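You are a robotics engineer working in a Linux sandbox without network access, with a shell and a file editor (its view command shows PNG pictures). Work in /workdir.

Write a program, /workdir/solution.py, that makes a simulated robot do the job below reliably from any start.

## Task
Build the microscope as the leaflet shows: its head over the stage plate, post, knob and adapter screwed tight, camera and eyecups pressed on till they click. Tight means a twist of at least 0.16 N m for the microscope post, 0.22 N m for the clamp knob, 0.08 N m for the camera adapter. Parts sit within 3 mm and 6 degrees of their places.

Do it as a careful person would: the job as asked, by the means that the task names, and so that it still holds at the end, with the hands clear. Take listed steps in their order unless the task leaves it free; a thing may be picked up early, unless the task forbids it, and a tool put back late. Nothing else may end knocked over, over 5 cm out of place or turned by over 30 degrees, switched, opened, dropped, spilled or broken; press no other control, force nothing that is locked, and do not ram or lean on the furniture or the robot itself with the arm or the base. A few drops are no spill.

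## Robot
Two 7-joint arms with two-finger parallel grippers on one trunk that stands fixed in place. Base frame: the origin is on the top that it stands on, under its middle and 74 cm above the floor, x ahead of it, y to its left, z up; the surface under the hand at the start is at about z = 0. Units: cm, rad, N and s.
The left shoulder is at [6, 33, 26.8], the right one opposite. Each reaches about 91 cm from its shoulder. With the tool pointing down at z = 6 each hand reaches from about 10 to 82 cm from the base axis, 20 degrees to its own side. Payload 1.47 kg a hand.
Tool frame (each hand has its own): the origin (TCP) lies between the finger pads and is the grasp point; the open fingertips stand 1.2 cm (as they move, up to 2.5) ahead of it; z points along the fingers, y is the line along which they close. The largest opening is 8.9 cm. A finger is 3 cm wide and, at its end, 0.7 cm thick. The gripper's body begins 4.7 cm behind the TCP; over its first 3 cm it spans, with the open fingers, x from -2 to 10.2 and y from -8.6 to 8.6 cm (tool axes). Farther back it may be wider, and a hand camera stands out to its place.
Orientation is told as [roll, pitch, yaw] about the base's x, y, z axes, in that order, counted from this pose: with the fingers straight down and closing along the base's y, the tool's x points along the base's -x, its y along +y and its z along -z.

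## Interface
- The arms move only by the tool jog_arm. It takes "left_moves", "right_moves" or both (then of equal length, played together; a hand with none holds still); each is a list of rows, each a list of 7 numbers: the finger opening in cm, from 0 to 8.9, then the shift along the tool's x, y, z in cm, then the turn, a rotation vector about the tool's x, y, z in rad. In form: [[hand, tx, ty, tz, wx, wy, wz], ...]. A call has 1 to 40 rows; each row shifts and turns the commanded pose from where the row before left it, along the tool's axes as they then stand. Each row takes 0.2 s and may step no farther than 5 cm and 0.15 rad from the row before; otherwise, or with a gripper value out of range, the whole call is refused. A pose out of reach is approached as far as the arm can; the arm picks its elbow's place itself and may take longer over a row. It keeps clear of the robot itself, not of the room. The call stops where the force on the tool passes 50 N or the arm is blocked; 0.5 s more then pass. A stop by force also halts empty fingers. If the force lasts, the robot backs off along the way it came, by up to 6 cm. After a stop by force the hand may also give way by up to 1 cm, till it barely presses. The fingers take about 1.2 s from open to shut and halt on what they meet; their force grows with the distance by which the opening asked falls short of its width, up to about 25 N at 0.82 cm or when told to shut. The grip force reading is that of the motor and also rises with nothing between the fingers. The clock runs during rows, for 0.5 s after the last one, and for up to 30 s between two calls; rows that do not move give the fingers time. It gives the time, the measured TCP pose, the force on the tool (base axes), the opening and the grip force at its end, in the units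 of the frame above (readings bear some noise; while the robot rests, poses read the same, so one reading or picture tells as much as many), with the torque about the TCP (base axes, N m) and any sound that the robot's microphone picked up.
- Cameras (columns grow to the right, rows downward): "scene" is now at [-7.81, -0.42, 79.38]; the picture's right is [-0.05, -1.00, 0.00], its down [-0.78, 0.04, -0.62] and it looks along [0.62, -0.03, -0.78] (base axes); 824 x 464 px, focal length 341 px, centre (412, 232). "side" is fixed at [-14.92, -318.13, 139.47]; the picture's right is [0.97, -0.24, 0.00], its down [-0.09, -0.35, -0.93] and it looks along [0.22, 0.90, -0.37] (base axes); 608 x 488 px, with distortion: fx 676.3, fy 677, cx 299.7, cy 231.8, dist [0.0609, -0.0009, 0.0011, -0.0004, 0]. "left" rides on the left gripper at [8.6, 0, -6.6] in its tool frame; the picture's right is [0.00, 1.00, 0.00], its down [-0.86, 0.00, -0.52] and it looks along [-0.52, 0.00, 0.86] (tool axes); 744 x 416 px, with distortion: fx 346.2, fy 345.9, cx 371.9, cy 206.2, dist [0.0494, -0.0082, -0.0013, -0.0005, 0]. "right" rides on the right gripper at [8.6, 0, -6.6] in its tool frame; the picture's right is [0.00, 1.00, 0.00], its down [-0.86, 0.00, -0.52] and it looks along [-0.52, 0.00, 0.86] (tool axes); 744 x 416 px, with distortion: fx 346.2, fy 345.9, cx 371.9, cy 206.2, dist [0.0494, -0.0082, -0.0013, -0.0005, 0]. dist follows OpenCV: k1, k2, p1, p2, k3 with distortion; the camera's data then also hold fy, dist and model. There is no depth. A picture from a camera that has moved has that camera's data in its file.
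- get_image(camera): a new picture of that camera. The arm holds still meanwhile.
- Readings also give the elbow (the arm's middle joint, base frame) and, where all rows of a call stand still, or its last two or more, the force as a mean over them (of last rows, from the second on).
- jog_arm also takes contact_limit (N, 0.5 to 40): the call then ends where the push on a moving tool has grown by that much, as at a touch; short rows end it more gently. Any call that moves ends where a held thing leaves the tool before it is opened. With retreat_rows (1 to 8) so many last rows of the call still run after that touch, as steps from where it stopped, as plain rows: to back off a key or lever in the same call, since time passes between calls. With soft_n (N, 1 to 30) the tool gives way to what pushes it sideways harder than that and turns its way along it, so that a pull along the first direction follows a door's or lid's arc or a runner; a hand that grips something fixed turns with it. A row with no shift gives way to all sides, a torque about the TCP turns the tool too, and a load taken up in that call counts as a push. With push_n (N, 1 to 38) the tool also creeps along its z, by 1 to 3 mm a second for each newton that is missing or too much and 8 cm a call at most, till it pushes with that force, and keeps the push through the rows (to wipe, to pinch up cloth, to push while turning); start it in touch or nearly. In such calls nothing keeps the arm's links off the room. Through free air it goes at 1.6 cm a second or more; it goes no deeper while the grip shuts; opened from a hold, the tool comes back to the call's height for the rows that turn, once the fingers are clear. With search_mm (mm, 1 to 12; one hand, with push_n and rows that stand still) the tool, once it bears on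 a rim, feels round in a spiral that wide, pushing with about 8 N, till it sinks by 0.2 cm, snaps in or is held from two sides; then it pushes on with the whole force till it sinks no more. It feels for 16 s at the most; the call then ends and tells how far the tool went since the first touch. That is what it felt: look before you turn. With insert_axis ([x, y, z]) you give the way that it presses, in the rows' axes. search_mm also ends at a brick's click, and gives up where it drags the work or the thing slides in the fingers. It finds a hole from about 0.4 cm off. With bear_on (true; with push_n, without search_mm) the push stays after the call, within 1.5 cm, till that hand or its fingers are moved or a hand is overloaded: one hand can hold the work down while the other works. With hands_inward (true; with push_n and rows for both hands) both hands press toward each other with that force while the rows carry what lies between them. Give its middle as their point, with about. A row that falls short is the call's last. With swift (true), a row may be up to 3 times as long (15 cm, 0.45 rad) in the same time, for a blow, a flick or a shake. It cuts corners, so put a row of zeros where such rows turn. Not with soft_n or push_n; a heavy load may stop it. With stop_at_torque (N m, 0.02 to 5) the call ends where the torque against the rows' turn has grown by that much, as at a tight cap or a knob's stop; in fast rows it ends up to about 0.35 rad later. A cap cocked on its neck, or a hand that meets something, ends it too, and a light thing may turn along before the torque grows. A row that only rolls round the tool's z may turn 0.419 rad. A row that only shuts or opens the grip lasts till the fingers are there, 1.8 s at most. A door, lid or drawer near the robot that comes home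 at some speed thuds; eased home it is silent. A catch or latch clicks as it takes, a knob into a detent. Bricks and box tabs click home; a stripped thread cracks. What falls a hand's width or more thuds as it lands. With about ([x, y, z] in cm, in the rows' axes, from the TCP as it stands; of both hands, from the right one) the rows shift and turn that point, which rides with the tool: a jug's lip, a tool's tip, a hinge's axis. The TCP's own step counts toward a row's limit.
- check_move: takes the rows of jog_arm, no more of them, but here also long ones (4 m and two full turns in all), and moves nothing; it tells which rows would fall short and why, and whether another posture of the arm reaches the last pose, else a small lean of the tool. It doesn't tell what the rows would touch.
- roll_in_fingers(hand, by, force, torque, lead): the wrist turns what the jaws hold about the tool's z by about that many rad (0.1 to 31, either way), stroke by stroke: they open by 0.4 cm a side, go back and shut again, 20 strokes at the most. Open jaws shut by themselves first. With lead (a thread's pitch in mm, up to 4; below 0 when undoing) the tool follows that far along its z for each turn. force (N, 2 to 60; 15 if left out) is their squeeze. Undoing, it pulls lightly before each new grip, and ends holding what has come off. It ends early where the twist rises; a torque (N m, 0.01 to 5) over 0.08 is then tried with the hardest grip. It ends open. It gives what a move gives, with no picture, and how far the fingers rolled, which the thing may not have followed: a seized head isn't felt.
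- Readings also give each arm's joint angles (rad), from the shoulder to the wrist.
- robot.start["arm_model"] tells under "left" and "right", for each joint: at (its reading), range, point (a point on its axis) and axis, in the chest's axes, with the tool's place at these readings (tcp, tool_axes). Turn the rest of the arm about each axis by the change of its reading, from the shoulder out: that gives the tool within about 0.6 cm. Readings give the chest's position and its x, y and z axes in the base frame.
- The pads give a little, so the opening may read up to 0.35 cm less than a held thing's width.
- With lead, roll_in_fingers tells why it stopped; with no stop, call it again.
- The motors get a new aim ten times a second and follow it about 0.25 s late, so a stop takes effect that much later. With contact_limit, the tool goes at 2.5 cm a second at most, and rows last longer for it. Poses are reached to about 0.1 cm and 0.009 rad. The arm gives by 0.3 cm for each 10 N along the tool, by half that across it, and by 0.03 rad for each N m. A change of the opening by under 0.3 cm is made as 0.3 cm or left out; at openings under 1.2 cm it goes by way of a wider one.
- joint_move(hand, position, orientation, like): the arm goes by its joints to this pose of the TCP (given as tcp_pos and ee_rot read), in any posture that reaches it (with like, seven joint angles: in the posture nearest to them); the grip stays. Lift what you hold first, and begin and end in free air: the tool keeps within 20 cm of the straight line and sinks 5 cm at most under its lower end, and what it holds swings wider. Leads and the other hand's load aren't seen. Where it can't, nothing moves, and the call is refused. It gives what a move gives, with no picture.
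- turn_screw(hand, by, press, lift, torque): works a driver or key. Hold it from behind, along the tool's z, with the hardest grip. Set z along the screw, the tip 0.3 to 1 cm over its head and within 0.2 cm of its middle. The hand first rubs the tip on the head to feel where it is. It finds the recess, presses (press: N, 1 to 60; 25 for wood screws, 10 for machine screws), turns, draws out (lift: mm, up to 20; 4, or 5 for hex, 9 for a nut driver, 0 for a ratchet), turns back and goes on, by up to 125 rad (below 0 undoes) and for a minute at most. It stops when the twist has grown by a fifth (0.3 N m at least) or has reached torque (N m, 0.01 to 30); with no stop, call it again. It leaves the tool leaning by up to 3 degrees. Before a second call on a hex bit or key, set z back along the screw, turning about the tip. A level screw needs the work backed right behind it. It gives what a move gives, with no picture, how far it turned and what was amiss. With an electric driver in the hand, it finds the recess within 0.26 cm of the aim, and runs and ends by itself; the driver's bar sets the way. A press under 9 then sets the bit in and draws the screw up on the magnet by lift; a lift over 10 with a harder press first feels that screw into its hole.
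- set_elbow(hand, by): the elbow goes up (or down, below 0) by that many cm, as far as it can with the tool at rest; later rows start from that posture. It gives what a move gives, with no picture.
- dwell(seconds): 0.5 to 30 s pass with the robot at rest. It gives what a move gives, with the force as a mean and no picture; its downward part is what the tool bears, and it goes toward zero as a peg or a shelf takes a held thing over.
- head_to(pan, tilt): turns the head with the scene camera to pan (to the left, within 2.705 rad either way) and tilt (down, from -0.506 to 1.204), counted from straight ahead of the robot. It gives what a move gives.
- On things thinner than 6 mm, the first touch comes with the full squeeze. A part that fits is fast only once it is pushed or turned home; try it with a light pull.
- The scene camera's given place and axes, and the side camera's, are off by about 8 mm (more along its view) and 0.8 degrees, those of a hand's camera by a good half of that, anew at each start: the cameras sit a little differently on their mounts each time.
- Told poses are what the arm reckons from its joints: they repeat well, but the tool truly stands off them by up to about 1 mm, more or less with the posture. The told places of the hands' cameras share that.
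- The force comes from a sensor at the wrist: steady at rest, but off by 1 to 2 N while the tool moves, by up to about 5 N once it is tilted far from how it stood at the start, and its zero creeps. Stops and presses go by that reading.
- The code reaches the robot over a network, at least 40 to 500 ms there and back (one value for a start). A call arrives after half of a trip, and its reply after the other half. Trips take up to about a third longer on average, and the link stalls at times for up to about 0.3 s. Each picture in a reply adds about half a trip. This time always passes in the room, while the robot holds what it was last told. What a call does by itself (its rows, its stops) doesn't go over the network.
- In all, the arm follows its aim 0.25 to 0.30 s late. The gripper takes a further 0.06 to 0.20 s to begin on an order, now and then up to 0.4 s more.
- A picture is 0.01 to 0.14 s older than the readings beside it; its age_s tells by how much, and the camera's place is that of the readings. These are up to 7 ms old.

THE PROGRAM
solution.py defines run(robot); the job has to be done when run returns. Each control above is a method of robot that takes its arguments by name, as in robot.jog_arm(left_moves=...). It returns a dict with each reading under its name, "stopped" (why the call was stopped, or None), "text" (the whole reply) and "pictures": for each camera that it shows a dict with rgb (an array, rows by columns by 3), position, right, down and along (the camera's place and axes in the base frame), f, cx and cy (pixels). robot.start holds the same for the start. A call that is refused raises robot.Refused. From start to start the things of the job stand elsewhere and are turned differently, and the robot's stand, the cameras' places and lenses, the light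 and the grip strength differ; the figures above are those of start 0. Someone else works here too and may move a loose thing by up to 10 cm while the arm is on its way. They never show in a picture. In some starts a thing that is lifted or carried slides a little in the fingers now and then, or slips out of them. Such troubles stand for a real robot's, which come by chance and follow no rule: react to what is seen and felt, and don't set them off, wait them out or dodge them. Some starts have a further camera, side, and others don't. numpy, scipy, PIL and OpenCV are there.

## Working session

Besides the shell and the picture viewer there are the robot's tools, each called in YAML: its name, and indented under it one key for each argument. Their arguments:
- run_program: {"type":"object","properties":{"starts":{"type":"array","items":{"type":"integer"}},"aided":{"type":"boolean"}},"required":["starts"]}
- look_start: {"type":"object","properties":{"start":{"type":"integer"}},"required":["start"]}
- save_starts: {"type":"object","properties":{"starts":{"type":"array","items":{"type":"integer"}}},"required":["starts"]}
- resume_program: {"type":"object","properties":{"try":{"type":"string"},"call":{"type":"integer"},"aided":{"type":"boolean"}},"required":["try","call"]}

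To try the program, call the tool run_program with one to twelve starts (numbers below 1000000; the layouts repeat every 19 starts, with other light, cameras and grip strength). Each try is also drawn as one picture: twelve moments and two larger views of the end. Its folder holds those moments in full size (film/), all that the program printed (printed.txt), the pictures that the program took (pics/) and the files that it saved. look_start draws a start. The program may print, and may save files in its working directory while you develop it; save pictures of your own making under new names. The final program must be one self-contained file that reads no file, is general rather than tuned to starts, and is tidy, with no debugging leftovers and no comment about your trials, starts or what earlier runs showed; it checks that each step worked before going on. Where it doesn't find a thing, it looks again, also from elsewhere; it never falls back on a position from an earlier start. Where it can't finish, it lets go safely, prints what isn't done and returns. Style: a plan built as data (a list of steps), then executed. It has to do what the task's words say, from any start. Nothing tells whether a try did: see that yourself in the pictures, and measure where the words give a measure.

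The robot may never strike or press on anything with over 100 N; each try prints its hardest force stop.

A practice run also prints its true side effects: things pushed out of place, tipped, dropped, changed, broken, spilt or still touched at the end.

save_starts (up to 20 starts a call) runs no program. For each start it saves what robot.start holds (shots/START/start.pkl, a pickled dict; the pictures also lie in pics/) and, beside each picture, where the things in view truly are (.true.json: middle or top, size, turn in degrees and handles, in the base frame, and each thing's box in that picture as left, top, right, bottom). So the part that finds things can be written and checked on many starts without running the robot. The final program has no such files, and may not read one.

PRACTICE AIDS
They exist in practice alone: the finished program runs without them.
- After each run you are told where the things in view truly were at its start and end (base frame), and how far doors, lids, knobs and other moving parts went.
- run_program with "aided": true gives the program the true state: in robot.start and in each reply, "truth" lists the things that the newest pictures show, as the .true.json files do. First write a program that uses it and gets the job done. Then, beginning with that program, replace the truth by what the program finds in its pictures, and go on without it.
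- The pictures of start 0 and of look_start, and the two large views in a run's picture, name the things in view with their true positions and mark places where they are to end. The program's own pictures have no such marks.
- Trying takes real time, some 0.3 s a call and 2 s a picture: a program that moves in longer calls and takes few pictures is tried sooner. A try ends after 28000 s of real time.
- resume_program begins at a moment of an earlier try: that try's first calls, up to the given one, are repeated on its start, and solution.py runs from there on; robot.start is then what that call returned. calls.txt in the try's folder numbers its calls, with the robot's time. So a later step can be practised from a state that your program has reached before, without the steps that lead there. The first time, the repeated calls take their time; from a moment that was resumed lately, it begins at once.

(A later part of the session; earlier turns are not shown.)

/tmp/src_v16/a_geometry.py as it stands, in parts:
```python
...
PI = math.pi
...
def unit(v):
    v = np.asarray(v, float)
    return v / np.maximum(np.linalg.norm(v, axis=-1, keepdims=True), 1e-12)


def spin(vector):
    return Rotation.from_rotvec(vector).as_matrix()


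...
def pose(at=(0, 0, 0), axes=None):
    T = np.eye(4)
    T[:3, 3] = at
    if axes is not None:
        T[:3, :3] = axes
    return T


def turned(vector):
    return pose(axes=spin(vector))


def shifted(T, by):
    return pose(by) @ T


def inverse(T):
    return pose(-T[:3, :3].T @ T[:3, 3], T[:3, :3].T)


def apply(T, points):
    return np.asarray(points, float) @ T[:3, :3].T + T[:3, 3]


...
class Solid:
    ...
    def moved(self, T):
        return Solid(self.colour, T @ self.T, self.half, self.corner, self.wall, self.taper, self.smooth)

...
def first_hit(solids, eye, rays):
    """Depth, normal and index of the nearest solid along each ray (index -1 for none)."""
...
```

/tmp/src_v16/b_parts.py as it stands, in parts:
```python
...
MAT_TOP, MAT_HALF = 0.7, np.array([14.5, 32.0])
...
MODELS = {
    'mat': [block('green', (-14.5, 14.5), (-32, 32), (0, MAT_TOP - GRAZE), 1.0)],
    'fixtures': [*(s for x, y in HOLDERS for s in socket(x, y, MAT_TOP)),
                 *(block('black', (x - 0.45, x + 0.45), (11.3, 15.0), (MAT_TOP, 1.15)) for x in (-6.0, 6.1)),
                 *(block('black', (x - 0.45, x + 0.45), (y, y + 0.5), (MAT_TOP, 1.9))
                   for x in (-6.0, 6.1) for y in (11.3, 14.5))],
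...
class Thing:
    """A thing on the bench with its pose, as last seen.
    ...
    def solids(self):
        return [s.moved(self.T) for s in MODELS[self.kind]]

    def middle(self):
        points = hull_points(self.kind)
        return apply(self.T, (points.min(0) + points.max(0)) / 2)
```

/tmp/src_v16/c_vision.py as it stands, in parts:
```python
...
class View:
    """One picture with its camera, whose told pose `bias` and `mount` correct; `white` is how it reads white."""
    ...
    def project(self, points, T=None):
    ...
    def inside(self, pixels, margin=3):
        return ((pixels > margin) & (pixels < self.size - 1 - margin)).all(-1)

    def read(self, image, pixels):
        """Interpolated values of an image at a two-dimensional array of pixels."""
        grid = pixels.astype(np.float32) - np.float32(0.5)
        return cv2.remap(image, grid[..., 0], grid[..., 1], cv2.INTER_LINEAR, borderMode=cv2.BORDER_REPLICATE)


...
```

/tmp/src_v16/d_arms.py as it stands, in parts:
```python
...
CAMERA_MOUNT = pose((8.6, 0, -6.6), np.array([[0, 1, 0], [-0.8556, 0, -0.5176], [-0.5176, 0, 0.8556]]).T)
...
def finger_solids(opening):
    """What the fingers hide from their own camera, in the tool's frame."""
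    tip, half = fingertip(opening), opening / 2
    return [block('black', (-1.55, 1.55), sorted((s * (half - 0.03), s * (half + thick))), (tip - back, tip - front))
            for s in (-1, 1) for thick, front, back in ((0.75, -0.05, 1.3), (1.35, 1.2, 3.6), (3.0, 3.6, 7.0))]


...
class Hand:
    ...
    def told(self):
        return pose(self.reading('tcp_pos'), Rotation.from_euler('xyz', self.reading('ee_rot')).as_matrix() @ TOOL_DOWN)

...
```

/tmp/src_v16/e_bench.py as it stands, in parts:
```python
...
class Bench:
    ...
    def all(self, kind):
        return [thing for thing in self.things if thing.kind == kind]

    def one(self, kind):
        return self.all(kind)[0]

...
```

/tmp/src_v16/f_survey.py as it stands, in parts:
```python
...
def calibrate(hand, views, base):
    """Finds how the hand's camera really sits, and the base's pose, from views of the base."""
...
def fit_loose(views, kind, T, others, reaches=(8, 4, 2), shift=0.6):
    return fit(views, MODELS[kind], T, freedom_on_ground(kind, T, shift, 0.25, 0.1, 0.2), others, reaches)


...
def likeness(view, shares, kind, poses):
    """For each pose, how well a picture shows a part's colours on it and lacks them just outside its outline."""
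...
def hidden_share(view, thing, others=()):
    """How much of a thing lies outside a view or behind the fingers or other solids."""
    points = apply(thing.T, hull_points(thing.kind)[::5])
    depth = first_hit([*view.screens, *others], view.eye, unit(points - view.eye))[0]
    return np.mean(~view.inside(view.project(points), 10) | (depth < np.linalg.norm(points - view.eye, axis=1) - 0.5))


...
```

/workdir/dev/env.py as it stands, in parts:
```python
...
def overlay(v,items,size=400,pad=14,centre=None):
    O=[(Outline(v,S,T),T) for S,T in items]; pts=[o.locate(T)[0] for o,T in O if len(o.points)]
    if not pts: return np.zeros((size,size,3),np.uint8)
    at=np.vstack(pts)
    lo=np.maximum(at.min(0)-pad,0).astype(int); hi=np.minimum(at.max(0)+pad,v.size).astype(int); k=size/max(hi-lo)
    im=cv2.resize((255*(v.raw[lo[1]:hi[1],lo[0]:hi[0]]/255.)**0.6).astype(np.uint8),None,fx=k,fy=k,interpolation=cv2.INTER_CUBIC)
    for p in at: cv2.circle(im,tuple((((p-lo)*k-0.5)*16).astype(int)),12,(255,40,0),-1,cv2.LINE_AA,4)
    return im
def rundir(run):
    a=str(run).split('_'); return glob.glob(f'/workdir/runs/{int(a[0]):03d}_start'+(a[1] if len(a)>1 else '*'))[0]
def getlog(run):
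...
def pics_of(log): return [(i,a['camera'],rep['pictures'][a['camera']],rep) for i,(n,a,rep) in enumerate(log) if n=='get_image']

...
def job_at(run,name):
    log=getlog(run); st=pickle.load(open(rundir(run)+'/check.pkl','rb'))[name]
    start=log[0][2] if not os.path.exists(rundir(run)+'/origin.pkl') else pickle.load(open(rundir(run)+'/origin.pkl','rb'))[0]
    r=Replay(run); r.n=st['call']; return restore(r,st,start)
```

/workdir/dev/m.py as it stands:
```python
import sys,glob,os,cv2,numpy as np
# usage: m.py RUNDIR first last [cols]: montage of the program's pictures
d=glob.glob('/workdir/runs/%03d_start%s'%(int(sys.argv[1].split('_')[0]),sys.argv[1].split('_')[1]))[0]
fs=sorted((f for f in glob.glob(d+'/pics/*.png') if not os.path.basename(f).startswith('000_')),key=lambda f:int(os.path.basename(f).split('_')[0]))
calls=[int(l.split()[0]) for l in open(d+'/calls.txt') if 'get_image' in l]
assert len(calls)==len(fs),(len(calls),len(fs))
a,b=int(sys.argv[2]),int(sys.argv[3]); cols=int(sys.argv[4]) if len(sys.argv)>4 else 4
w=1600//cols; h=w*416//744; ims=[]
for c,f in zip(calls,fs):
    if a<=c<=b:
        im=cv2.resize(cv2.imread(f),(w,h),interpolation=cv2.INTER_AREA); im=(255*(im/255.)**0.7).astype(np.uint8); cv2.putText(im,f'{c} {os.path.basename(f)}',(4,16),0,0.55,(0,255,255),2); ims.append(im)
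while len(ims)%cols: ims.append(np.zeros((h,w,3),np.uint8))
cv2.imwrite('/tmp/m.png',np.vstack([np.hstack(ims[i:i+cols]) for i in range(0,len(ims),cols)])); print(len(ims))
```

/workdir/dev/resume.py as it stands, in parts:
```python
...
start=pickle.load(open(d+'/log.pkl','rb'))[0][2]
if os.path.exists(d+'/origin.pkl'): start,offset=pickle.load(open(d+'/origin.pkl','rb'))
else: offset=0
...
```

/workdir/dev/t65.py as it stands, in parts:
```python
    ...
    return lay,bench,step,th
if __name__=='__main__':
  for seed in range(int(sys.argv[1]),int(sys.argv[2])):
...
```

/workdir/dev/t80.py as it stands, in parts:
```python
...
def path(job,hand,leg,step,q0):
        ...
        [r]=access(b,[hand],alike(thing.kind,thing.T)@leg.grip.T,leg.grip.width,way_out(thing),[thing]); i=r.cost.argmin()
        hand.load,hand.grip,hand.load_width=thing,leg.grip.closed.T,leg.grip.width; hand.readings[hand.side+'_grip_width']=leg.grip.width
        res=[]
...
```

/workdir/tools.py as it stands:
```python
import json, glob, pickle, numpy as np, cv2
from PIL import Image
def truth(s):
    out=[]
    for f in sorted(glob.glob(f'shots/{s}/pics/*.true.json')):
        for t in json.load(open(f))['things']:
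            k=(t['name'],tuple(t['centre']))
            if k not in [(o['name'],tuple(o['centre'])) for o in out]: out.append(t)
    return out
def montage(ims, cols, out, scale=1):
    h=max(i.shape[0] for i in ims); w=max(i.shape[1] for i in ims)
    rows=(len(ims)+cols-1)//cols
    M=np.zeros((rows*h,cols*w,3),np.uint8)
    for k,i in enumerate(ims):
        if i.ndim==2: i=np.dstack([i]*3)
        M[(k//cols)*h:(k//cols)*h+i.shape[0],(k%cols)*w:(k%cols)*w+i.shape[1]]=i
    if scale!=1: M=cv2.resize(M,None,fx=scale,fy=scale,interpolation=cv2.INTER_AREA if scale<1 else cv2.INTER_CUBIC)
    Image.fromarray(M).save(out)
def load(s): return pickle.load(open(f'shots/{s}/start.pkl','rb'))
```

```bash
cd /workdir && cat src/c_vision.py
```

```text
# ---------------------------------------------------------------- vision

COLOURS = ('black', 'white', 'blue', 'red', 'metal', 'slate', 'green')
BLACK, WHITE, BLUE, METAL, SLATE = map(COLOURS.index, ('black', 'white', 'blue', 'metal', 'slate'))
TAKEN_FOR = {METAL: (WHITE, SLATE), WHITE: (METAL,), SLATE: (BLACK, METAL), BLACK: (SLATE,)}  # colours that look alike


def ramp(value, low, high):
    return np.clip((value - low) / (high - low), 0, 1)


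class View:
    """One picture with its camera, whose told pose `bias` and `mount` correct; `white` is how it reads white."""

    def __init__(self, picture, mount=np.eye(4), white=(180.0, 180.0, 180.0), bias=0.0):
        u, _, v = np.linalg.svd(np.array([picture['right'], picture['down'], picture['along']], float).T)
        self.told = pose(np.add(picture['position'], bias), u @ v)
        self.focal = np.array([picture['f'], picture.get('fy', picture['f'])], float)
        self.centre = np.array([picture['cx'], picture['cy']], float)
        self.distortion = np.array(picture.get('dist', [0.0] * 5), float)
        self.raw = np.asarray(picture['rgb'])[..., :3]
        self.size = np.array(self.raw.shape[1::-1])
        self.tool, self.screens = None, []
        self.set_mount(mount)
        self.set_white(white)

    def set_mount(self, mount):
        self.T = self.told @ mount
        self.eye = self.T[:3, 3]

    def shift(self, by):
        self.told, self.T, self.tool = (shifted(T, by) for T in (self.told, self.T, self.tool))
        self.eye, self.screens = self.T[:3, 3], [s.moved(pose(by)) for s in self.screens]

    def set_white(self, white):
        self.rgb = cv2.GaussianBlur(self.raw.astype(np.float32), (0, 0), 0.6) / np.float32(white)
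        r, g, b = cv2.split(cv2.GaussianBlur(self.rgb, (0, 0), 0.7))
        light = (r + g + b) / 3
        green = ramp((g - np.maximum(r, b)) / (g + 0.1), 0.07, 0.17)
        blue = ramp((b - np.maximum(r, g)) / (b + 0.1), 0.10, 0.22)
        red = ramp((r - np.maximum(g, b)) / (r + 0.1), 0.2, 0.35)
        grey = (1 - green) * (1 - blue) * (1 - red)
        sand = ramp((r + g - 2 * b) / (r + g + 0.2), 0.035, 0.07)
        black = grey * (1 - ramp(light, 0.33, 0.48)) * (1 - sand * ramp(light, 0.15, 0.3))
        white = grey * ramp(light, 0.25, 0.45) * (1 - sand)
        metal = ramp(light, 0.1, 0.25) * (1 - blue) * (1 - red) * (1 - 0.7 * green) * (1 - 0.7 * sand)
        slate = grey * (1 - ramp(light, 0.5, 0.68)) * (1 - sand * ramp(light, 0.15, 0.3))
        self.colour = np.stack([black, white, blue, red, metal, slate, green])

    def project(self, points, T=None):
        p = apply(inverse(self.T if T is None else T), points)
        depth = np.maximum(p[..., 2], 1e-3)
        x, y = np.clip(p[..., 0] / depth, -1.6, 1.6), np.clip(p[..., 1] / depth, -1.6, 1.6)
        k1, k2, p1, p2, k3 = self.distortion
        rr = x * x + y * y
        gain = 1 + rr * (k1 + rr * (k2 + rr * k3))
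        bent = [x * gain + 2 * p1 * x * y + p2 * (rr + 2 * x * x), y * gain + p1 * (rr + 2 * y * y) + 2 * p2 * x * y]
        return np.stack(bent, -1) * self.focal + self.centre

    def rays(self, pixels):
        K = np.array([[self.focal[0], 0, self.centre[0]], [0, self.focal[1], self.centre[1]], [0, 0, 1]])
        flat = cv2.undistortPoints(np.asarray(pixels, float).reshape(-1, 1, 2), K, self.distortion).reshape(-1, 2)
        return unit(np.c_[flat, np.ones(len(flat))]) @ self.T[:3, :3].T

    def render(self, solids):
        """The index of the solid that each pixel shows (-1 for none), worked out coarsely."""
        u, v = np.meshgrid(np.arange(2, self.size[0], 4), np.arange(2, self.size[1], 4))
        index = first_hit(solids, self.eye, self.rays(np.stack([u, v], -1)))[2].reshape(u.shape)
        return cv2.resize(index.astype(np.int16), tuple(self.size), interpolation=cv2.INTER_NEAREST)

    def unexplained(self, solids):
        """Each colour's share, faded where one of the solids accounts for it."""
        due = np.array([COLOURS.index(s.colour) for s in solids] + [-1])[self.render(solids)]
        explained = [np.isin(due, (colour, *TAKEN_FOR.get(colour, ()))) for colour in range(len(COLOURS))]
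        return self.colour * (1 - 0.75 * np.float32(explained))

    def inside(self, pixels, margin=3):
        return ((pixels > margin) & (pixels < self.size - 1 - margin)).all(-1)

    def read(self, image, pixels):
        """Interpolated values of an image at a two-dimensional array of pixels."""
        grid = pixels.astype(np.float32) - np.float32(0.5)
        return cv2.remap(image, grid[..., 0], grid[..., 1], cv2.INTER_LINEAR, borderMode=cv2.BORDER_REPLICATE)


class Outline:
    """The edges of a model at pose T that one view can see, with the colour due on each side (-1: background)."""

    def __init__(self, view, solids, T, others=(), pitch=3.0):
        self.view = view
        eye = apply(inverse(T), view.eye)
        pixel = np.linalg.norm(eye) / view.focal[0]
        found = [s.edges(eye, pitch * pixel) for s in solids]
        points, along = (np.vstack([f[k] for f in found]) for k in (0, 1))
        owner = np.concatenate([np.full(len(f[0]), i) for i, f in enumerate(found)])
        depth, rays = np.linalg.norm(points - eye, axis=1), unit(points - eye)
        across = unit(np.cross(rays, along))
        keep = view.inside(view.project(apply(T, points))) & (np.abs((rays * along).sum(1)) < 0.97)
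        colours = np.array([COLOURS.index(s.colour) for s in solids] + [-1])
        screens = [s.moved(inverse(T)) for s in [*view.screens, *others]]
        sides = []
        for sign in (-1, 1):
            sides.append(first_hit(solids, eye, unit(rays + sign * across * 0.7 / view.focal[0])))
            keep &= first_hit(screens, eye, unit(rays + sign * across * 3.0 / view.focal[0]))[0] > depth - 0.3
        (t0, n0, i0), (t1, n1, i1) = sides
        keep &= np.maximum(t0, t1) > depth - 0.1
        keep &= (i0 == owner) | (i1 == owner)
        same = colours[i0] == colours[i1]
        keep &= ~same | ((n0 * n1).sum(1) < 0.8) & ~np.array([s.smooth for s in solids])[owner]
        self.points, self.across, self.owner = points[keep], across[keep], owner[keep]
        self.sides = np.c_[colours[i0], colours[i1]][keep]
        self.trust = np.where(same, 0.4, 1.0)[keep]

    def locate(self, T, camera=None):
        """The edge points' pixels and the unit normals there."""
        at = self.view.project(apply(T, self.points), camera)
        return at, unit(self.view.project(apply(T, self.points + 0.01 * self.across), camera) - at)

    def profile(self, T, reach):
        """Steps along each normal, the contrast there, and how well an edge there suits the model (0 to 1)."""
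        view = self.view
        self.at, self.normal = self.locate(T)
        steps = np.arange(-reach - 2, reach + 2.1, 0.5)
        line = self.at[:, None] + steps[:, None] * self.normal[:, None]
        sideways = (self.normal[:, ::-1] * [1, -1])[:, None]
        rgb = sum(view.read(view.rgb, line + k * sideways) for k in (-1, 0, 1)) / 3
        rise = rgb[:, 6:-2] - rgb[:, 2:-6]
        contrast = np.sqrt((rise ** 2).mean(-1))
        light = np.minimum(rgb[:, 8:].mean(-1), rgb[:, :-8].mean(-1))
        suits = 1 - np.exp(-np.maximum(contrast - 0.008, 0) / (0.025 + 0.07 * light))
        shares = {c: view.read(view.colour[c], line) for c in np.unique(self.sides) if c >= 0}
        for side, (own, other) in enumerate(((slice(None, -8), slice(8, None)), (slice(8, None), slice(None, -8)))):
            for c, share in shares.items():
                rows = self.sides[:, side] == c
                suits[rows] *= 0.2 + 0.8 * share[rows, own]
                rows &= self.sides[:, 1 - side] != c
                if c == BLACK:
                    suits[rows] *= np.where(rise[rows].mean(-1) * (1 - 2 * side) > 0, 1.0, 0.2)
                if c != METAL:
                    suits[rows] *= 1 - 0.6 * share[rows, other]
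        return steps[4:-4], contrast, suits

    def search(self, T, reach):
        """Finds up to three likely edges within `reach` pixels of each point."""
        steps, contrast, suits = self.profile(T, reach + 0.5)
        before, middle, after = contrast[:, :-2], contrast[:, 1:-1], contrast[:, 2:]
        worth = np.where((middle >= before) & (middle > after), suits[:, 1:-1], 0)
        offset = steps[1:-1] + 0.25 * (before - after) / np.minimum(before - 2 * middle + after, -1e-6)
        best = np.argsort(-worth, 1)[:, :3]
        self.offsets, self.worth = np.take_along_axis(offset, best, 1), np.take_along_axis(worth, best, 1)

    def slip(self, T, camera=None):
        """How far each point has moved along its normal since the search."""
        return ((self.view.project(apply(T, self.points), camera) - self.at) * self.normal).sum(1)

    def match(self, slip, spread):
        """Each point's miss from its likeliest edge, and the weight that it deserves."""
        miss = self.offsets - slip[:, None]
        weight = self.worth * np.exp(-0.5 * (miss / spread) ** 2)
        best = weight.argmax(1)[:, None]
        return np.take_along_axis(miss, best, 1)[:, 0], np.take_along_axis(weight, best, 1)[:, 0] * self.trust


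def nudged(T, by):
    """T shifted by by[:3] and turned by by[3:], in its own axes."""
    return T @ pose(by[:3], spin(by[3:]))


def settle(outlines, slips, spread, prior, values):
    """Improves parameters so that slips(parameters), a list with one array an outline, meets the found edges.

    `prior` holds the parameters' likely sizes.
    """
    base = np.concatenate(slips(values))
    jacobian = np.stack([np.concatenate(slips(values + 1e-4 * e)) - base for e in np.eye(len(values))], 1) / 1e-4
    for _ in range(5):
        miss, weight = map(np.concatenate, zip(*(o.match(s, spread) for o, s in zip(outlines, slips(values)))))
        weighted = jacobian.T * weight
        information = weighted @ jacobian + np.diag(1 / prior ** 2)
        values = values + np.linalg.solve(information, weighted @ miss - values / prior ** 2)
    return values


def outlines_of(views, solids, T, others=()):
    return [o for o in (Outline(view, solids, T, others) for view in views) if len(o.points) >= 12]


def support(outlines, slips):
    """The share of the model's visible edges that lie on edges in the pictures; small solids count for more."""
    owner = np.concatenate([o.owner for o in outlines])
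    matched = np.bincount(owner, np.concatenate([o.match(slip, 1.0)[1] for o, slip in zip(outlines, slips)]))
    due = np.bincount(owner, np.concatenate([o.trust for o in outlines]))
    return (matched / np.sqrt(due + 3)).sum() / (1 + (due / np.sqrt(due + 3)).sum())


def fit_linked(views, bodies, poses, count, reaches):
    """The `count` parameters for which bodies at poses(parameters) meet the edges in the views, and their support.

    A body is a list of solids with a list of the solids that may hide it. A parameter is likely to lie within 1.
    """
    values, strength = np.zeros(count), 0.0
    for reach in reaches:
        now = poses(values)
        found = {o: k for k, (solids, others) in enumerate(bodies) for o in outlines_of(views, solids, now[k], others)}
        if not found:
            return values, 0.0
        for outline, k in found.items():
            outline.search(now[k], reach)

        def slips(guess):
            moved = poses(guess)
            return [outline.slip(moved[k]) for outline, k in found.items()]

        values = settle(found, slips, max(0.7, reach / 2.5), np.full(count, 0.5), values)
        strength = support(found, slips(values))
    return values, strength


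def fit(views, solids, T, prior, others=(), reaches=(6, 3, 2)):
    """Moves a model from pose T until its edges meet those in the views.

    `prior` tells how far T may be off: along and about the axes of T, or as a 6 x n matrix whose columns are
    the motions that are free. Returns the pose and its support.
    """
    freedom = np.diag(prior) if np.ndim(prior) == 1 else np.asarray(prior)
    values, strength = fit_linked(views, [(solids, others)], lambda guess: [nudged(T, freedom @ guess)],
                                  freedom.shape[1], reaches)
    return nudged(T, freedom @ values), strength


class Chart:
    """The colours of several views laid onto level planes over a piece of the bench, to seek models in.

    The colours of the solids that are `known` are faded.
    """

    def __init__(self, views, low, high, cell=0.25, ground=None, known=()):
        self.views, self.cell, self.colours = views, cell, {view: view.unexplained(known) for view in views}
        self.grid = np.stack(np.meshgrid(*(np.arange(a, b, cell) for a, b in zip(low, high)), indexing='ij'), -1)
        self.ground = np.broadcast_to(ground(self.grid) if ground else 0.0, self.grid.shape[:2])
        self.masks = [cv2.erode(np.float32(view.render(view.screens) < 0), np.ones((9, 9))) for view in views]
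        self.levels = {}

    def level(self, z):
        """Each colour's share at height z over the ground; where no view sees, all are zero."""
        if z not in self.levels:
            points = np.dstack([self.grid, self.ground + z])
            total, count = np.zeros((len(COLOURS), *self.ground.shape), np.float32), 0.05
            for view, mask in zip(self.views, self.masks):
                pixels = view.project(points)
                sharpness = (25 / np.linalg.norm(points - view.eye, axis=-1)) ** 3
                weight = (view.inside(pixels) * view.read(mask, pixels) * sharpness).astype(np.float32)
                total += np.stack([view.read(share, pixels) for share in self.colours[view]]) * weight
                count = count + weight
            self.levels[z] = total / count
        return self.levels[z]

    def probes(self, solids):
        """Points on a model's top with their colours, and points around it that should lack them."""
        corners = np.vstack([s.T[:3, 3] + sign * np.abs(s.T[:3, :3]) @ s.half for s in solids for sign in (-1, 1)])
        low, high = corners.min(0)[:2], corners.max(0)[:2]
        pitch = max(0.22, math.sqrt(np.prod(high - low)) / 16)
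        flat = np.stack(np.meshgrid(*(np.arange(a - 3 * pitch, b + 3 * pitch, pitch) for a, b in zip(low, high))), -1)
        flat = flat.reshape(-1, 2)
        depth, _, index = first_hit(solids, 1e4 * Z, unit(np.c_[flat, np.full(len(flat), -1e4)]))
        on = index >= 0
        apart = np.linalg.norm(flat[:, None] - flat[on], axis=-1)
        nearest = np.flatnonzero(on)[apart.argmin(1)]
        around = (apart.min(1) > 1.3 * pitch) & (apart.min(1) < 3.1 * pitch)
        colours = np.array([COLOURS.index(s.colour) for s in solids])[index[nearest]]
        weights = np.where(on, 1 / np.sqrt(np.bincount(index[on]) + 1)[index[nearest]], 0)
        weights = weights / weights.sum() - 0.6 * around / around.sum()
        used = weights != 0
        return flat[used], np.round(2 * (1e4 - depth[nearest]))[used] / 2, colours[used], weights[used]

    def seek(self, solids, yaws=(0.0,), count=4, apart=2.0, allowed=True):
        """The likeliest places of a model that rests on the ground, as (score, pose)."""
        flat, heights, colours, weights = self.probes(solids)
        pad = int(np.linalg.norm(flat, axis=1).max() / self.cell) + 2
        rows, columns = self.ground.shape
        padded = {key: np.pad(self.level(key[0])[key[1]], pad) for key in set(zip(heights, colours))}
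        best, best_yaw = np.full((rows, columns), -1.0), np.zeros((rows, columns))
        for yaw in yaws:
            score = np.zeros((rows, columns), np.float32)
            cells = np.round(flat @ spin(Z * yaw)[:2, :2].T / self.cell).astype(int) + pad
            for (i, j), z, colour, weight in zip(cells, heights, colours, weights):
                score += np.float32(weight) * padded[z, colour][i:i + rows, j:j + columns]
            best_yaw[score > best] = yaw
            best = np.maximum(best, score)
        best, found = np.where(allowed, best, -1), []
        for _ in range(count):
            cell = np.unravel_index(best.argmax(), best.shape)
            found.append((best[cell], pose((*self.grid[cell], self.ground[cell]), spin(Z * best_yaw[cell]))))
            best[np.linalg.norm(self.grid - self.grid[cell], axis=-1) < apart] = -1
        return found
```

```bash
cd /workdir && python3 dev/m.py 065_191 262 278 2; cat runs/065_start191/pics/315_left.json | tr -d ' \n'; echo; grep get_image runs/065_start191/calls.txt | head -22 | awk '{printf "%s ",$1}'; ls runs/065_start191/pics/*.png | head -26 | xargs -n1 basename | tr '\n' ' '
```

```text
6
{"position":[66.92,25.38,11.71],"right":[0.0054,-1.0,0.0024],"down":[-0.4876,-0.0005,0.8731],"along":[-0.8731,-0.0059,-0.4876],"f":346.2,"cx":371.9,"cy":206.2,"fy":345.9,"dist":[0.0494,-0.0082,-0.0013,-0.0005,0],"model":"radial","age_s":0.048}
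8 10 13 16 19 21 23 29 31 34 36 39 41 45 50 52 55 58 61 64 66 74 000_left.png 000_right.png 000_scene.png 000_side.png 010_left.png 012_left.png 016_left.png 020_left.png 023_left.png 026_left.png 028_left.png 036_right.png 038_right.png 042_right.png 044_right.png 048_right.png 050_right.png 056_right.png 063_left.png 065_left.png 069_left.png 072_left.png 076_left.png 080_left.png 082_left.png 091_left.png 
```

View /tmp/m.png

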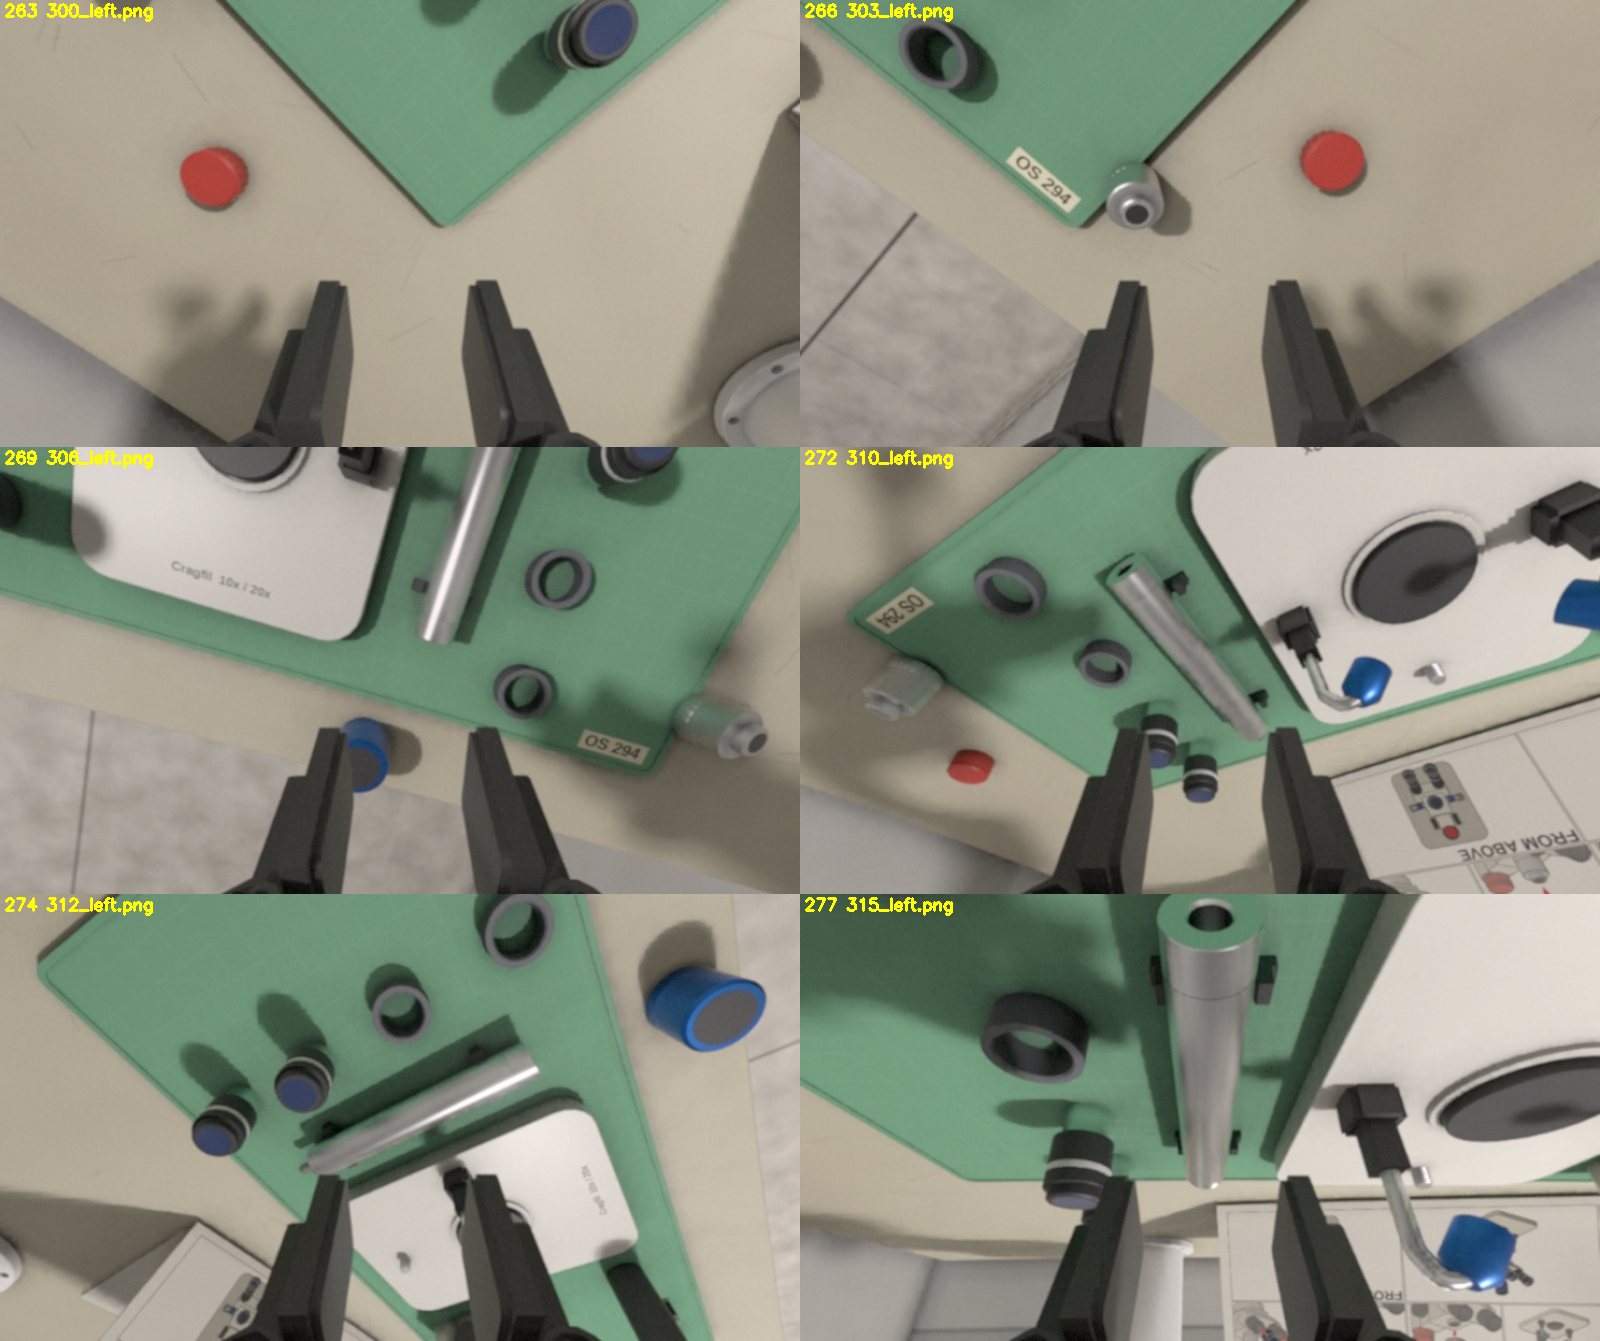

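```bash
cd /workdir && cat > dev/fin.py <<'EOF'
# views of a run of the final build (no log), rebuilt from its pictures
from env import *
import json
def final_views(run,basexy):
    d=rundir(run)
    fs=sorted((f for f in glob.glob(d+'/pics/*.png') if not os.path.basename(f).startswith('000_')),key=lambda f:int(os.path.basename(f).split('_')[0]))
    calls=[int(l.split()[0]) for l in open(d+'/calls.txt') if 'get_image' in l]
    def pic(f): return dict(json.load(open(f[:-4]+'.json')),rgb=np.array(Image.open(f).convert('RGB')))
    class H: pass
    hands={}; bases=[]
    for side in('left','right'):
        h=hands[side]=H(); vs=[View(pic(f)) for f in fs if f.endswith(side+'.png')][:3] if 0 else [View(pic(f)) for f in [f for f in fs if f.endswith(side+'.png')][:3]]
        for v in vs: v.tool=v.told@inverse(CAMERA_MOUNT); v.screens=[s.moved(v.tool) for s in finger_solids(8.9)]
        base,st=calibrate(h,vs,pose((*basexy,0.7))); bases.append(base); h.bias=(bases[0]-base)[:3,3]
    def view(call,width=4.0):
        f=fs[calls.index(call)]; h=hands['left' if 'left' in f else 'right']
        v=View(pic(f),h.mount,h.white,h.bias); v.tool=v.told@inverse(CAMERA_MOUNT); v.screens=[s.moved(v.tool) for s in finger_solids(width)]
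        return v
    return view,calls,bases[0]
EOF
cd dev; cat > t81.py <<'EOF'
from fin import *
view,calls,base=final_views('065_191',(51.5,12))
print([c for c in calls if 215<c<280])
os.system('python3 dev/m.py 065_191 225 262 5')
T=pose((51.3+9.02,25.2,2.4),spin(-Y*PI/2))
body=MODELS['post'][0].T; F=T@body@turned(X*PI)@inverse(body)
others=Thing('base',base).solids()+Thing('fixtures',shifted(base,-Z*MAT_TOP)).solids()
cs=[c for c in calls if 225<c<280]
for c in cs:
    v=view(c,3.0)
    r=[fit_loose([v],'post',P,others) for P in (T,F)]
    print(c,'hid %.2f'%hidden_share(v,Thing('post',T),others),['%.2f %.2f'%(s,likeness(v,v.colour,'post',P[None])[0]) for P,s in r])
vs=[view(272,3.0),view(274,3.0)]
r=[fit_loose(vs,'post',P,others) for P in (T,F)]
print([(Thing('post',P).middle(),s,sum(likeness(v,v.colour,'post',P[None])[0] for v in vs)) for P,s in r])
ims=[overlay(v,[(MODELS['post'],P)],700) for v in vs for P,s in r]
h=max(i.shape[0] for i in ims); ims=[cv2.copyMakeBorder(i,0,h-i.shape[0],0,700-i.shape[1],0) for i in ims]
Image.fromarray(np.vstack([np.hstack(ims[:2]),np.hstack(ims[2:])])).save('/tmp/o.png')
EOF
python3 t81.py
```

```text
10
[216, 219, 221, 225, 230, 233, 236, 238, 244, 246, 250, 254, 259, 263, 266, 269, 272, 274, 277]
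230 hid 0.00 ['0.44 0.81', '0.35 0.82']
233 hid 0.52 ['0.47 0.79', '0.45 0.65']
236 hid 1.00 ['0.45 0.40', '0.44 0.41']
238 hid 0.00 ['0.39 0.81', '0.33 0.66']
244 hid 0.52 ['0.30 0.59', '0.29 0.45']
246 hid 1.00 ['0.00 0.18', '0.00 0.19']
250 hid 1.00 ['0.00 -0.06', '0.00 -0.01']
254 hid 0.48 ['0.41 0.39', '0.29 0.43']
259 hid 0.52 ['0.36 0.50', '0.39 0.46']
263 hid 1.00 ['0.00 0.20', '0.00 0.33']
266 hid 1.00 ['0.00 0.18', '0.00 0.19']
269 hid 0.48 ['0.46 0.63', '0.35 0.62']
272 hid 0.09 ['0.34 0.57', '0.34 0.70']
274 hid 0.05 ['0.45 0.79', '0.34 0.79']
277 hid 0.25 ['0.37 0.59', '0.30 0.57']
[(array([51.23, 25.2 ,  2.53]), np.float64(0.369383301906611), np.float64(1.3771661692723678)), (array([52.63, 25.21,  2.53]), np.float64(0.33069947233304603), np.float64(1.476902106749365))]
```

View /tmp/o.png

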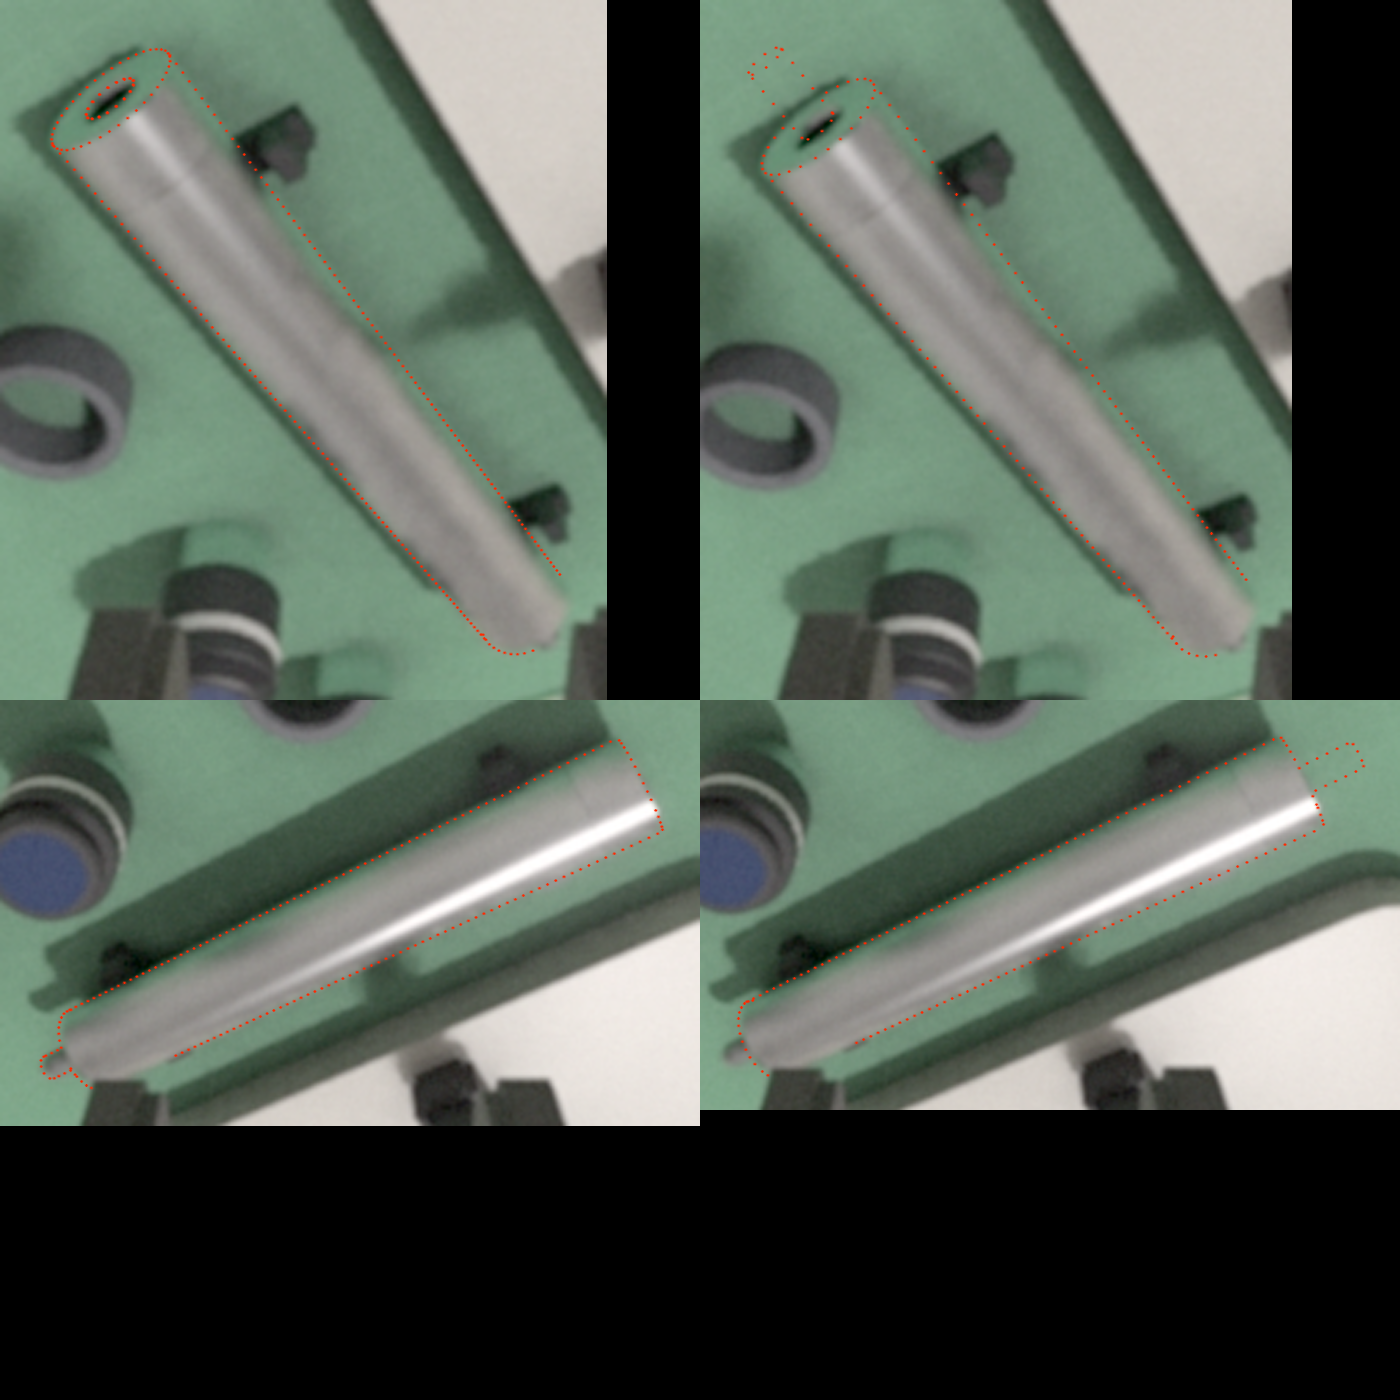

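View /tmp/m.png

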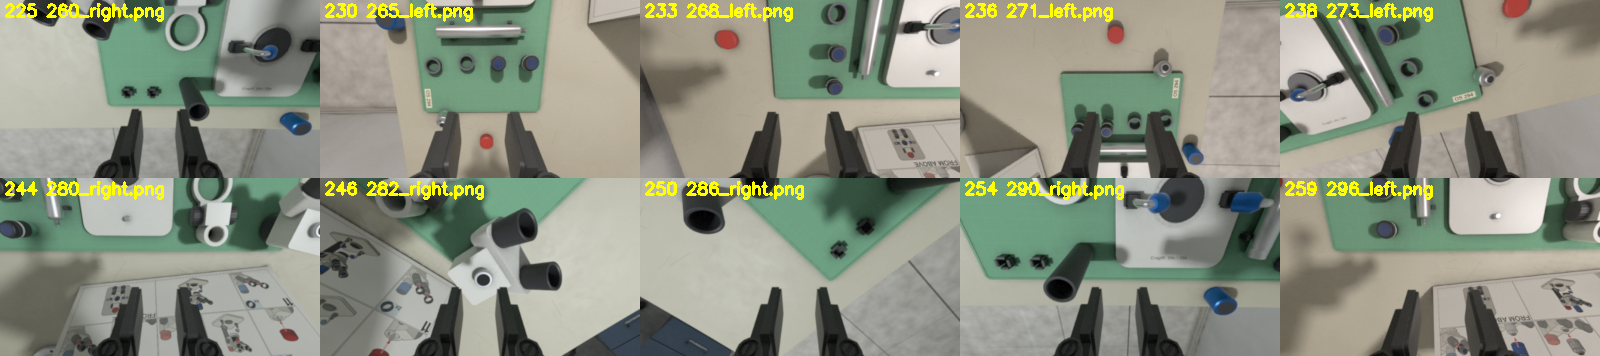

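```bash
cd /workdir/dev; cat > t82.py <<'EOF'
from fin import *
import re
def note(*a): pass
def stud(view,T,others,dbg=False):
    axis=apply(T,np.outer(16.65+np.array([0.5,0.8,1.1]),Z)); aside=0.8*unit(np.cross(T[:3,2],axis[1]-view.eye))
    points=axis+np.array([0,-1,1])[:,None,None]*aside
    flat=points.reshape(-1,3)
    depth=first_hit([MODELS['post'][0].moved(T),*view.screens,*others],view.eye,unit(flat-view.eye))[0]
    pixels=view.project(points)
    shown=((depth>np.linalg.norm(flat-view.eye,axis=1)).reshape(3,3)&view.inside(pixels)).all(0)
    rgb=view.read(view.rgb,pixels)
    contrast=(np.linalg.norm(rgb[1:]-rgb[0],axis=-1)/np.linalg.norm(rgb[1:]+rgb[0],axis=-1)).min(0)
    return np.where(shown,contrast,np.nan)
def hole(view,T,others):
    sight=T[:3,3]-view.eye
    if unit(sight)@T[:3,2]<0.3 or first_hit([*view.screens,*others],view.eye,unit(sight)[None])[0]<np.linalg.norm(sight) or not view.inside(view.project(T[:3,3]),10): return np.nan
    rings=view.project(apply(T,[[spin(Z*k*PI/4)@X*r for k in range(8)] for r in (0.15,0.9)]))
    m,f=view.read(view.rgb,rings).mean(-1).mean(1); return m/f
body=MODELS['post'][0].T
flip=lambda T:T@body@turned(X*PI)@inverse(body)
def report(tag,vs,T,others):
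    T,s=fit_loose(vs[:2],'post',T,others)
    r=[fit_loose(vs[:2],'post',P,others) for P in (T,flip(T))]
    w=[s*sum(likeness(v,v.colour,'post',P[None])[0] for v in vs[:2]) for P,s in r]
    print(tag,'s %.2f old %.2f'%(s,w[1]/w[0]),'| true',np.array([stud(v,T,others) for v in vs[:2]]).ravel(),np.array([hole(v,T,others) for v in vs]),'| false',np.array([stud(v,flip(T),others) for v in vs[:2]]).ravel(),np.array([hole(v,flip(T),others) for v in vs]),flush=True)
if __name__=='__main__':
  for d in sorted(glob.glob('runs/0[3-6]*/check.pkl'))[int(sys.argv[1])::2]:
    run=d[5:8]+'_'+d.split('start')[1].split('/')[0]
    if int(run[:3])<43: continue
    try:
        ck=pickle.load(open(d,'rb'))
        if 'post' not in ck or os.path.exists(os.path.dirname(d)+'/origin.pkl'): continue
        job=job_at(run,'post'); log=getlog(run)
    except Exception as e: continue
    b=job.bench; th=b.one('post'); vs=[]
    for i,c,p,rep in pics_of(log):
        if i>ck['post']['call'] and len(vs)<3:
            h=job.hands[c=='right']; v=View(p,h.mount,h.white,h.bias); v.tool=v.told@inverse(CAMERA_MOUNT)
            w=[x[2][c+'_grip_width'] for x in log[:i] if isinstance(x[2],dict) and c+'_grip_width' in x[2]][-1]
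            v.screens=[s.moved(v.tool) for s in finger_solids(float(np.clip(w,0,8.9)))]; vs.append(v)
    T=th.T if th.T[0,2]<0 else flip(th.T)
    report(run+(' FLIPPED' if th.T[0,2]>0 else ''),vs,T,b.solids([th]))
EOF
python3 t82.py 0 > /tmp/a.txt & python3 t82.py 1 > /tmp/b.txt; wait; sort /tmp/a.txt /tmp/b.txt | sed 's/ nan/ -/g; s/\[nan/[-/g; s/  */ /g; s/0\././g' | cut -c1-170
```

```text
043_130 s .51 old .70 | true [ - - - .08 .08 .09] [- - -] | false [.01 .01 . - - -] [ - - 1.75]
043_131 s .44 old .66 | true [ - .08 .11 .44 .25 .13] [- - -] | false [.01 . .02 - - -] [ - 1.68 -]
043_132 s .41 old .89 | true [ - - - .08 .1 .08] [- - -] | false [.02 .01 .01 .1 .01 .01] [- - -]
043_133 s .43 old .87 | true [.2 .11 .19 - - -] [- - -] | false [.02 .01 . .03 . . ] [- - -]
043_134 s .46 old .57 | true [.13 .18 .21 .22 .53 .4 ] [- - -] | false [.03 .01 .01 - - -] [ - .87 -]
043_135 s .51 old .75 | true [ - .2 .14 - - .16] [- - -] | false [. .01 . .07 .08 .08] [- - -]
044_135 s .52 old .75 | true [ - .19 .18 - - .14] [- - -] | false [.01 . . .04 .06 .07] [- - -]
044_136 s .53 old .72 | true [ - .2 .13 - - .09] [- - -] | false [.01 .01 . .03 .04 .06] [- - -]
044_138 s .45 old .85 | true [ - .2 .14 - - -] [ - .05 -] | false [.01 .01 .01 .04 . .01] [- - -]
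044_139 s .51 old .74 | true [ - .19 .13 - - .17] [- - -] | false [.01 . . .03 .05 .08] [- - 1.8]
044_140 s .48 old .68 | true [ - - .18 .09 .08 .13] [- - -] | false [.01 .01 .01 - - -] [- - -]
044_141 s .44 old .77 | true [ - - - .08 .12 .1 ] [- - -] | false [.01 .01 .01 - - .02] [- - -]
051_148 s .54 old .72 | true [ - .21 .19 - - .14] [- - -] | false [.01 .01 . .04 .05 .08] [- - -]
051_155 FLIPPED s .25 old .94 | true [.2 .2 .05 - - -] [ - - .22] | false [.21 .2 .23 .11 .03 .01] [- - -]
051_161 s .38 old .87 | true [ - - - - - .28] [- - -] | false [.02 .01 .01 .02 . . ] [- - -]
051_162 s .50 old .70 | true [ - - .2 .17 .15 .23] [- - -] | false [.01 . . .04 .01 . ] [- - -]
051_163 s .46 old .73 | true [.17 .15 .14 - .21 -] [- - -] | false [ - - - .01 .01 . ] [.77 - -]
051_168 s .52 old .70 | true [ - .19 .16 - - .1 ] [- - -] | false [.01 . . .05 .07 .07] [ - - 1.38]
052_138 s .43 old .83 | true [ - - - .11 .09 .08] [- - -] | false [.02 .01 . - - .02] [- - -]
052_161 s .33 old .93 | true [ - - - - - .04] [- - -] | false [. . .01 .02 .01 .01] [- - -]
052_163 s .47 old .66 | true [.22 .2 .25 - .18 -] [- - -] | false [ - - - . .01 .01] [1.21 - -]
053_138 s .43 old .88 | true [ - - - .21 .21 .18] [- - -] | false [.04 .01 .02 .02 .01 .02] [- - -]
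053_161 s .33 old .89 | true [ - - - - - .25] [- - -] | false [.02 . . .02 .01 .01] [- - -]
053_163 s .46 old .74 | true [.14 .13 .16 - - -] [- - -] | false [ - - - . .01 . ] [.84 - -]
056_154 s .51 old .74 | true [ - .22 .18 - - .14] [- - -] | false [. .01 . .07 .07 .05] [- - -]
056_165 s .44 old .87 | true [ - .09 .08 - - -] [- .1 -] | false [.01 .01 .02 .03 .01 .02] [- - -]
056_166 s .53 old .77 | true [ - - - .09 .09 .12] [- - -] | false [.01 .01 .01 .17 .04 . ] [- - -]
059_140 s .51 old .68 | true [ - - .25 .11 .09 .14] [- - -] | false [. .01 . - - -] [- - -]
059_162 s .52 old .72 | true [ - - .25 .12 .17 .21] [- - -] | false [.01 . .01 .04 . . ] [- - -]
062_170 s .43 old .75 | true [ - - - .15 .17 .11] [- - -] | false [.02 .02 . - - .02] [- - -]
062_171 s .48 old .63 | true [ - .08 .11 .54 .4 .15] [- - -] | false [. .02 .01 - - -] [ - 1.78 -]
062_172 s .52 old .73 | true [.07 .08 .09 - .2 .22] [- - -] | false [.02 .02 .02 .02 .01 .01] [- - -]
062_173 s .52 old .78 | true [.09 .08 .1 - - -] [- - -] | false [.04 . .01 .01 . . ] [- - -]
062_174 s .53 old .74 | true [ - .19 .16 - - .15] [- - -] | false [. .01 . .04 .07 .08] [- - -]
062_175 s .45 old .71 | true [ - .22 .17 - - .14] [- - -] | false [. . .01 .03 .06 .07] [- - -]
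063_176 s .35 old .93 | true [ - - - .15 .13 .12] [- - -] | false [.01 .01 .02 .11 .01 . ] [- - -]
063_177 s .53 old .74 | true [.09 .09 .11 - - -] [- - -] | false [.09 .01 . .01 .01 .01] [ - - 1.37]
063_178 s .51 old .72 | true [ - .24 .16 - - .13] [- - -] | false [.01 .01 .01 .05 .05 .06] [- - -]
063_179 s .45 old .78 | true [ - - - .1 .1 .11] [- - -] | false [.03 .02 . - - .02] [- - -]
063_180 s .42 old .83 | true [ - - - .08 .08 .08] [- - -] | false [.01 .01 . - - .02] [- - -]
063_181 s .55 old .70 | true [ - .2 .12 - - .13] [- - -] | false [. .01 . .03 .05 .08] [- - -]
064_183 s .42 old .90 | true [.2 .17 .11 - - .11] [- - -] | false [.04 . .01 .01 .01 .01] [- - -]
064_184 s .44 old .81 | true [ - .13 .12 - - -] [ - .08 -] | false [.03 . . .05 . . ] [- - -]
064_185 s .46 old .76 | true [.13 .14 .09 - - .1 ] [- - -] | false [.03 . .01 .04 .06 .07] [- - -]
064_186 s .54 old .73 | true [ - .18 .13 - - .14] [- - -] | false [. .01 . .02 .05 .06] [- - -]
064_188 s .47 old .64 | true [ - .1 .12 .5 .3 .21] [- - -] | false [. . .01 - - -] [ - 1.76 -]
```

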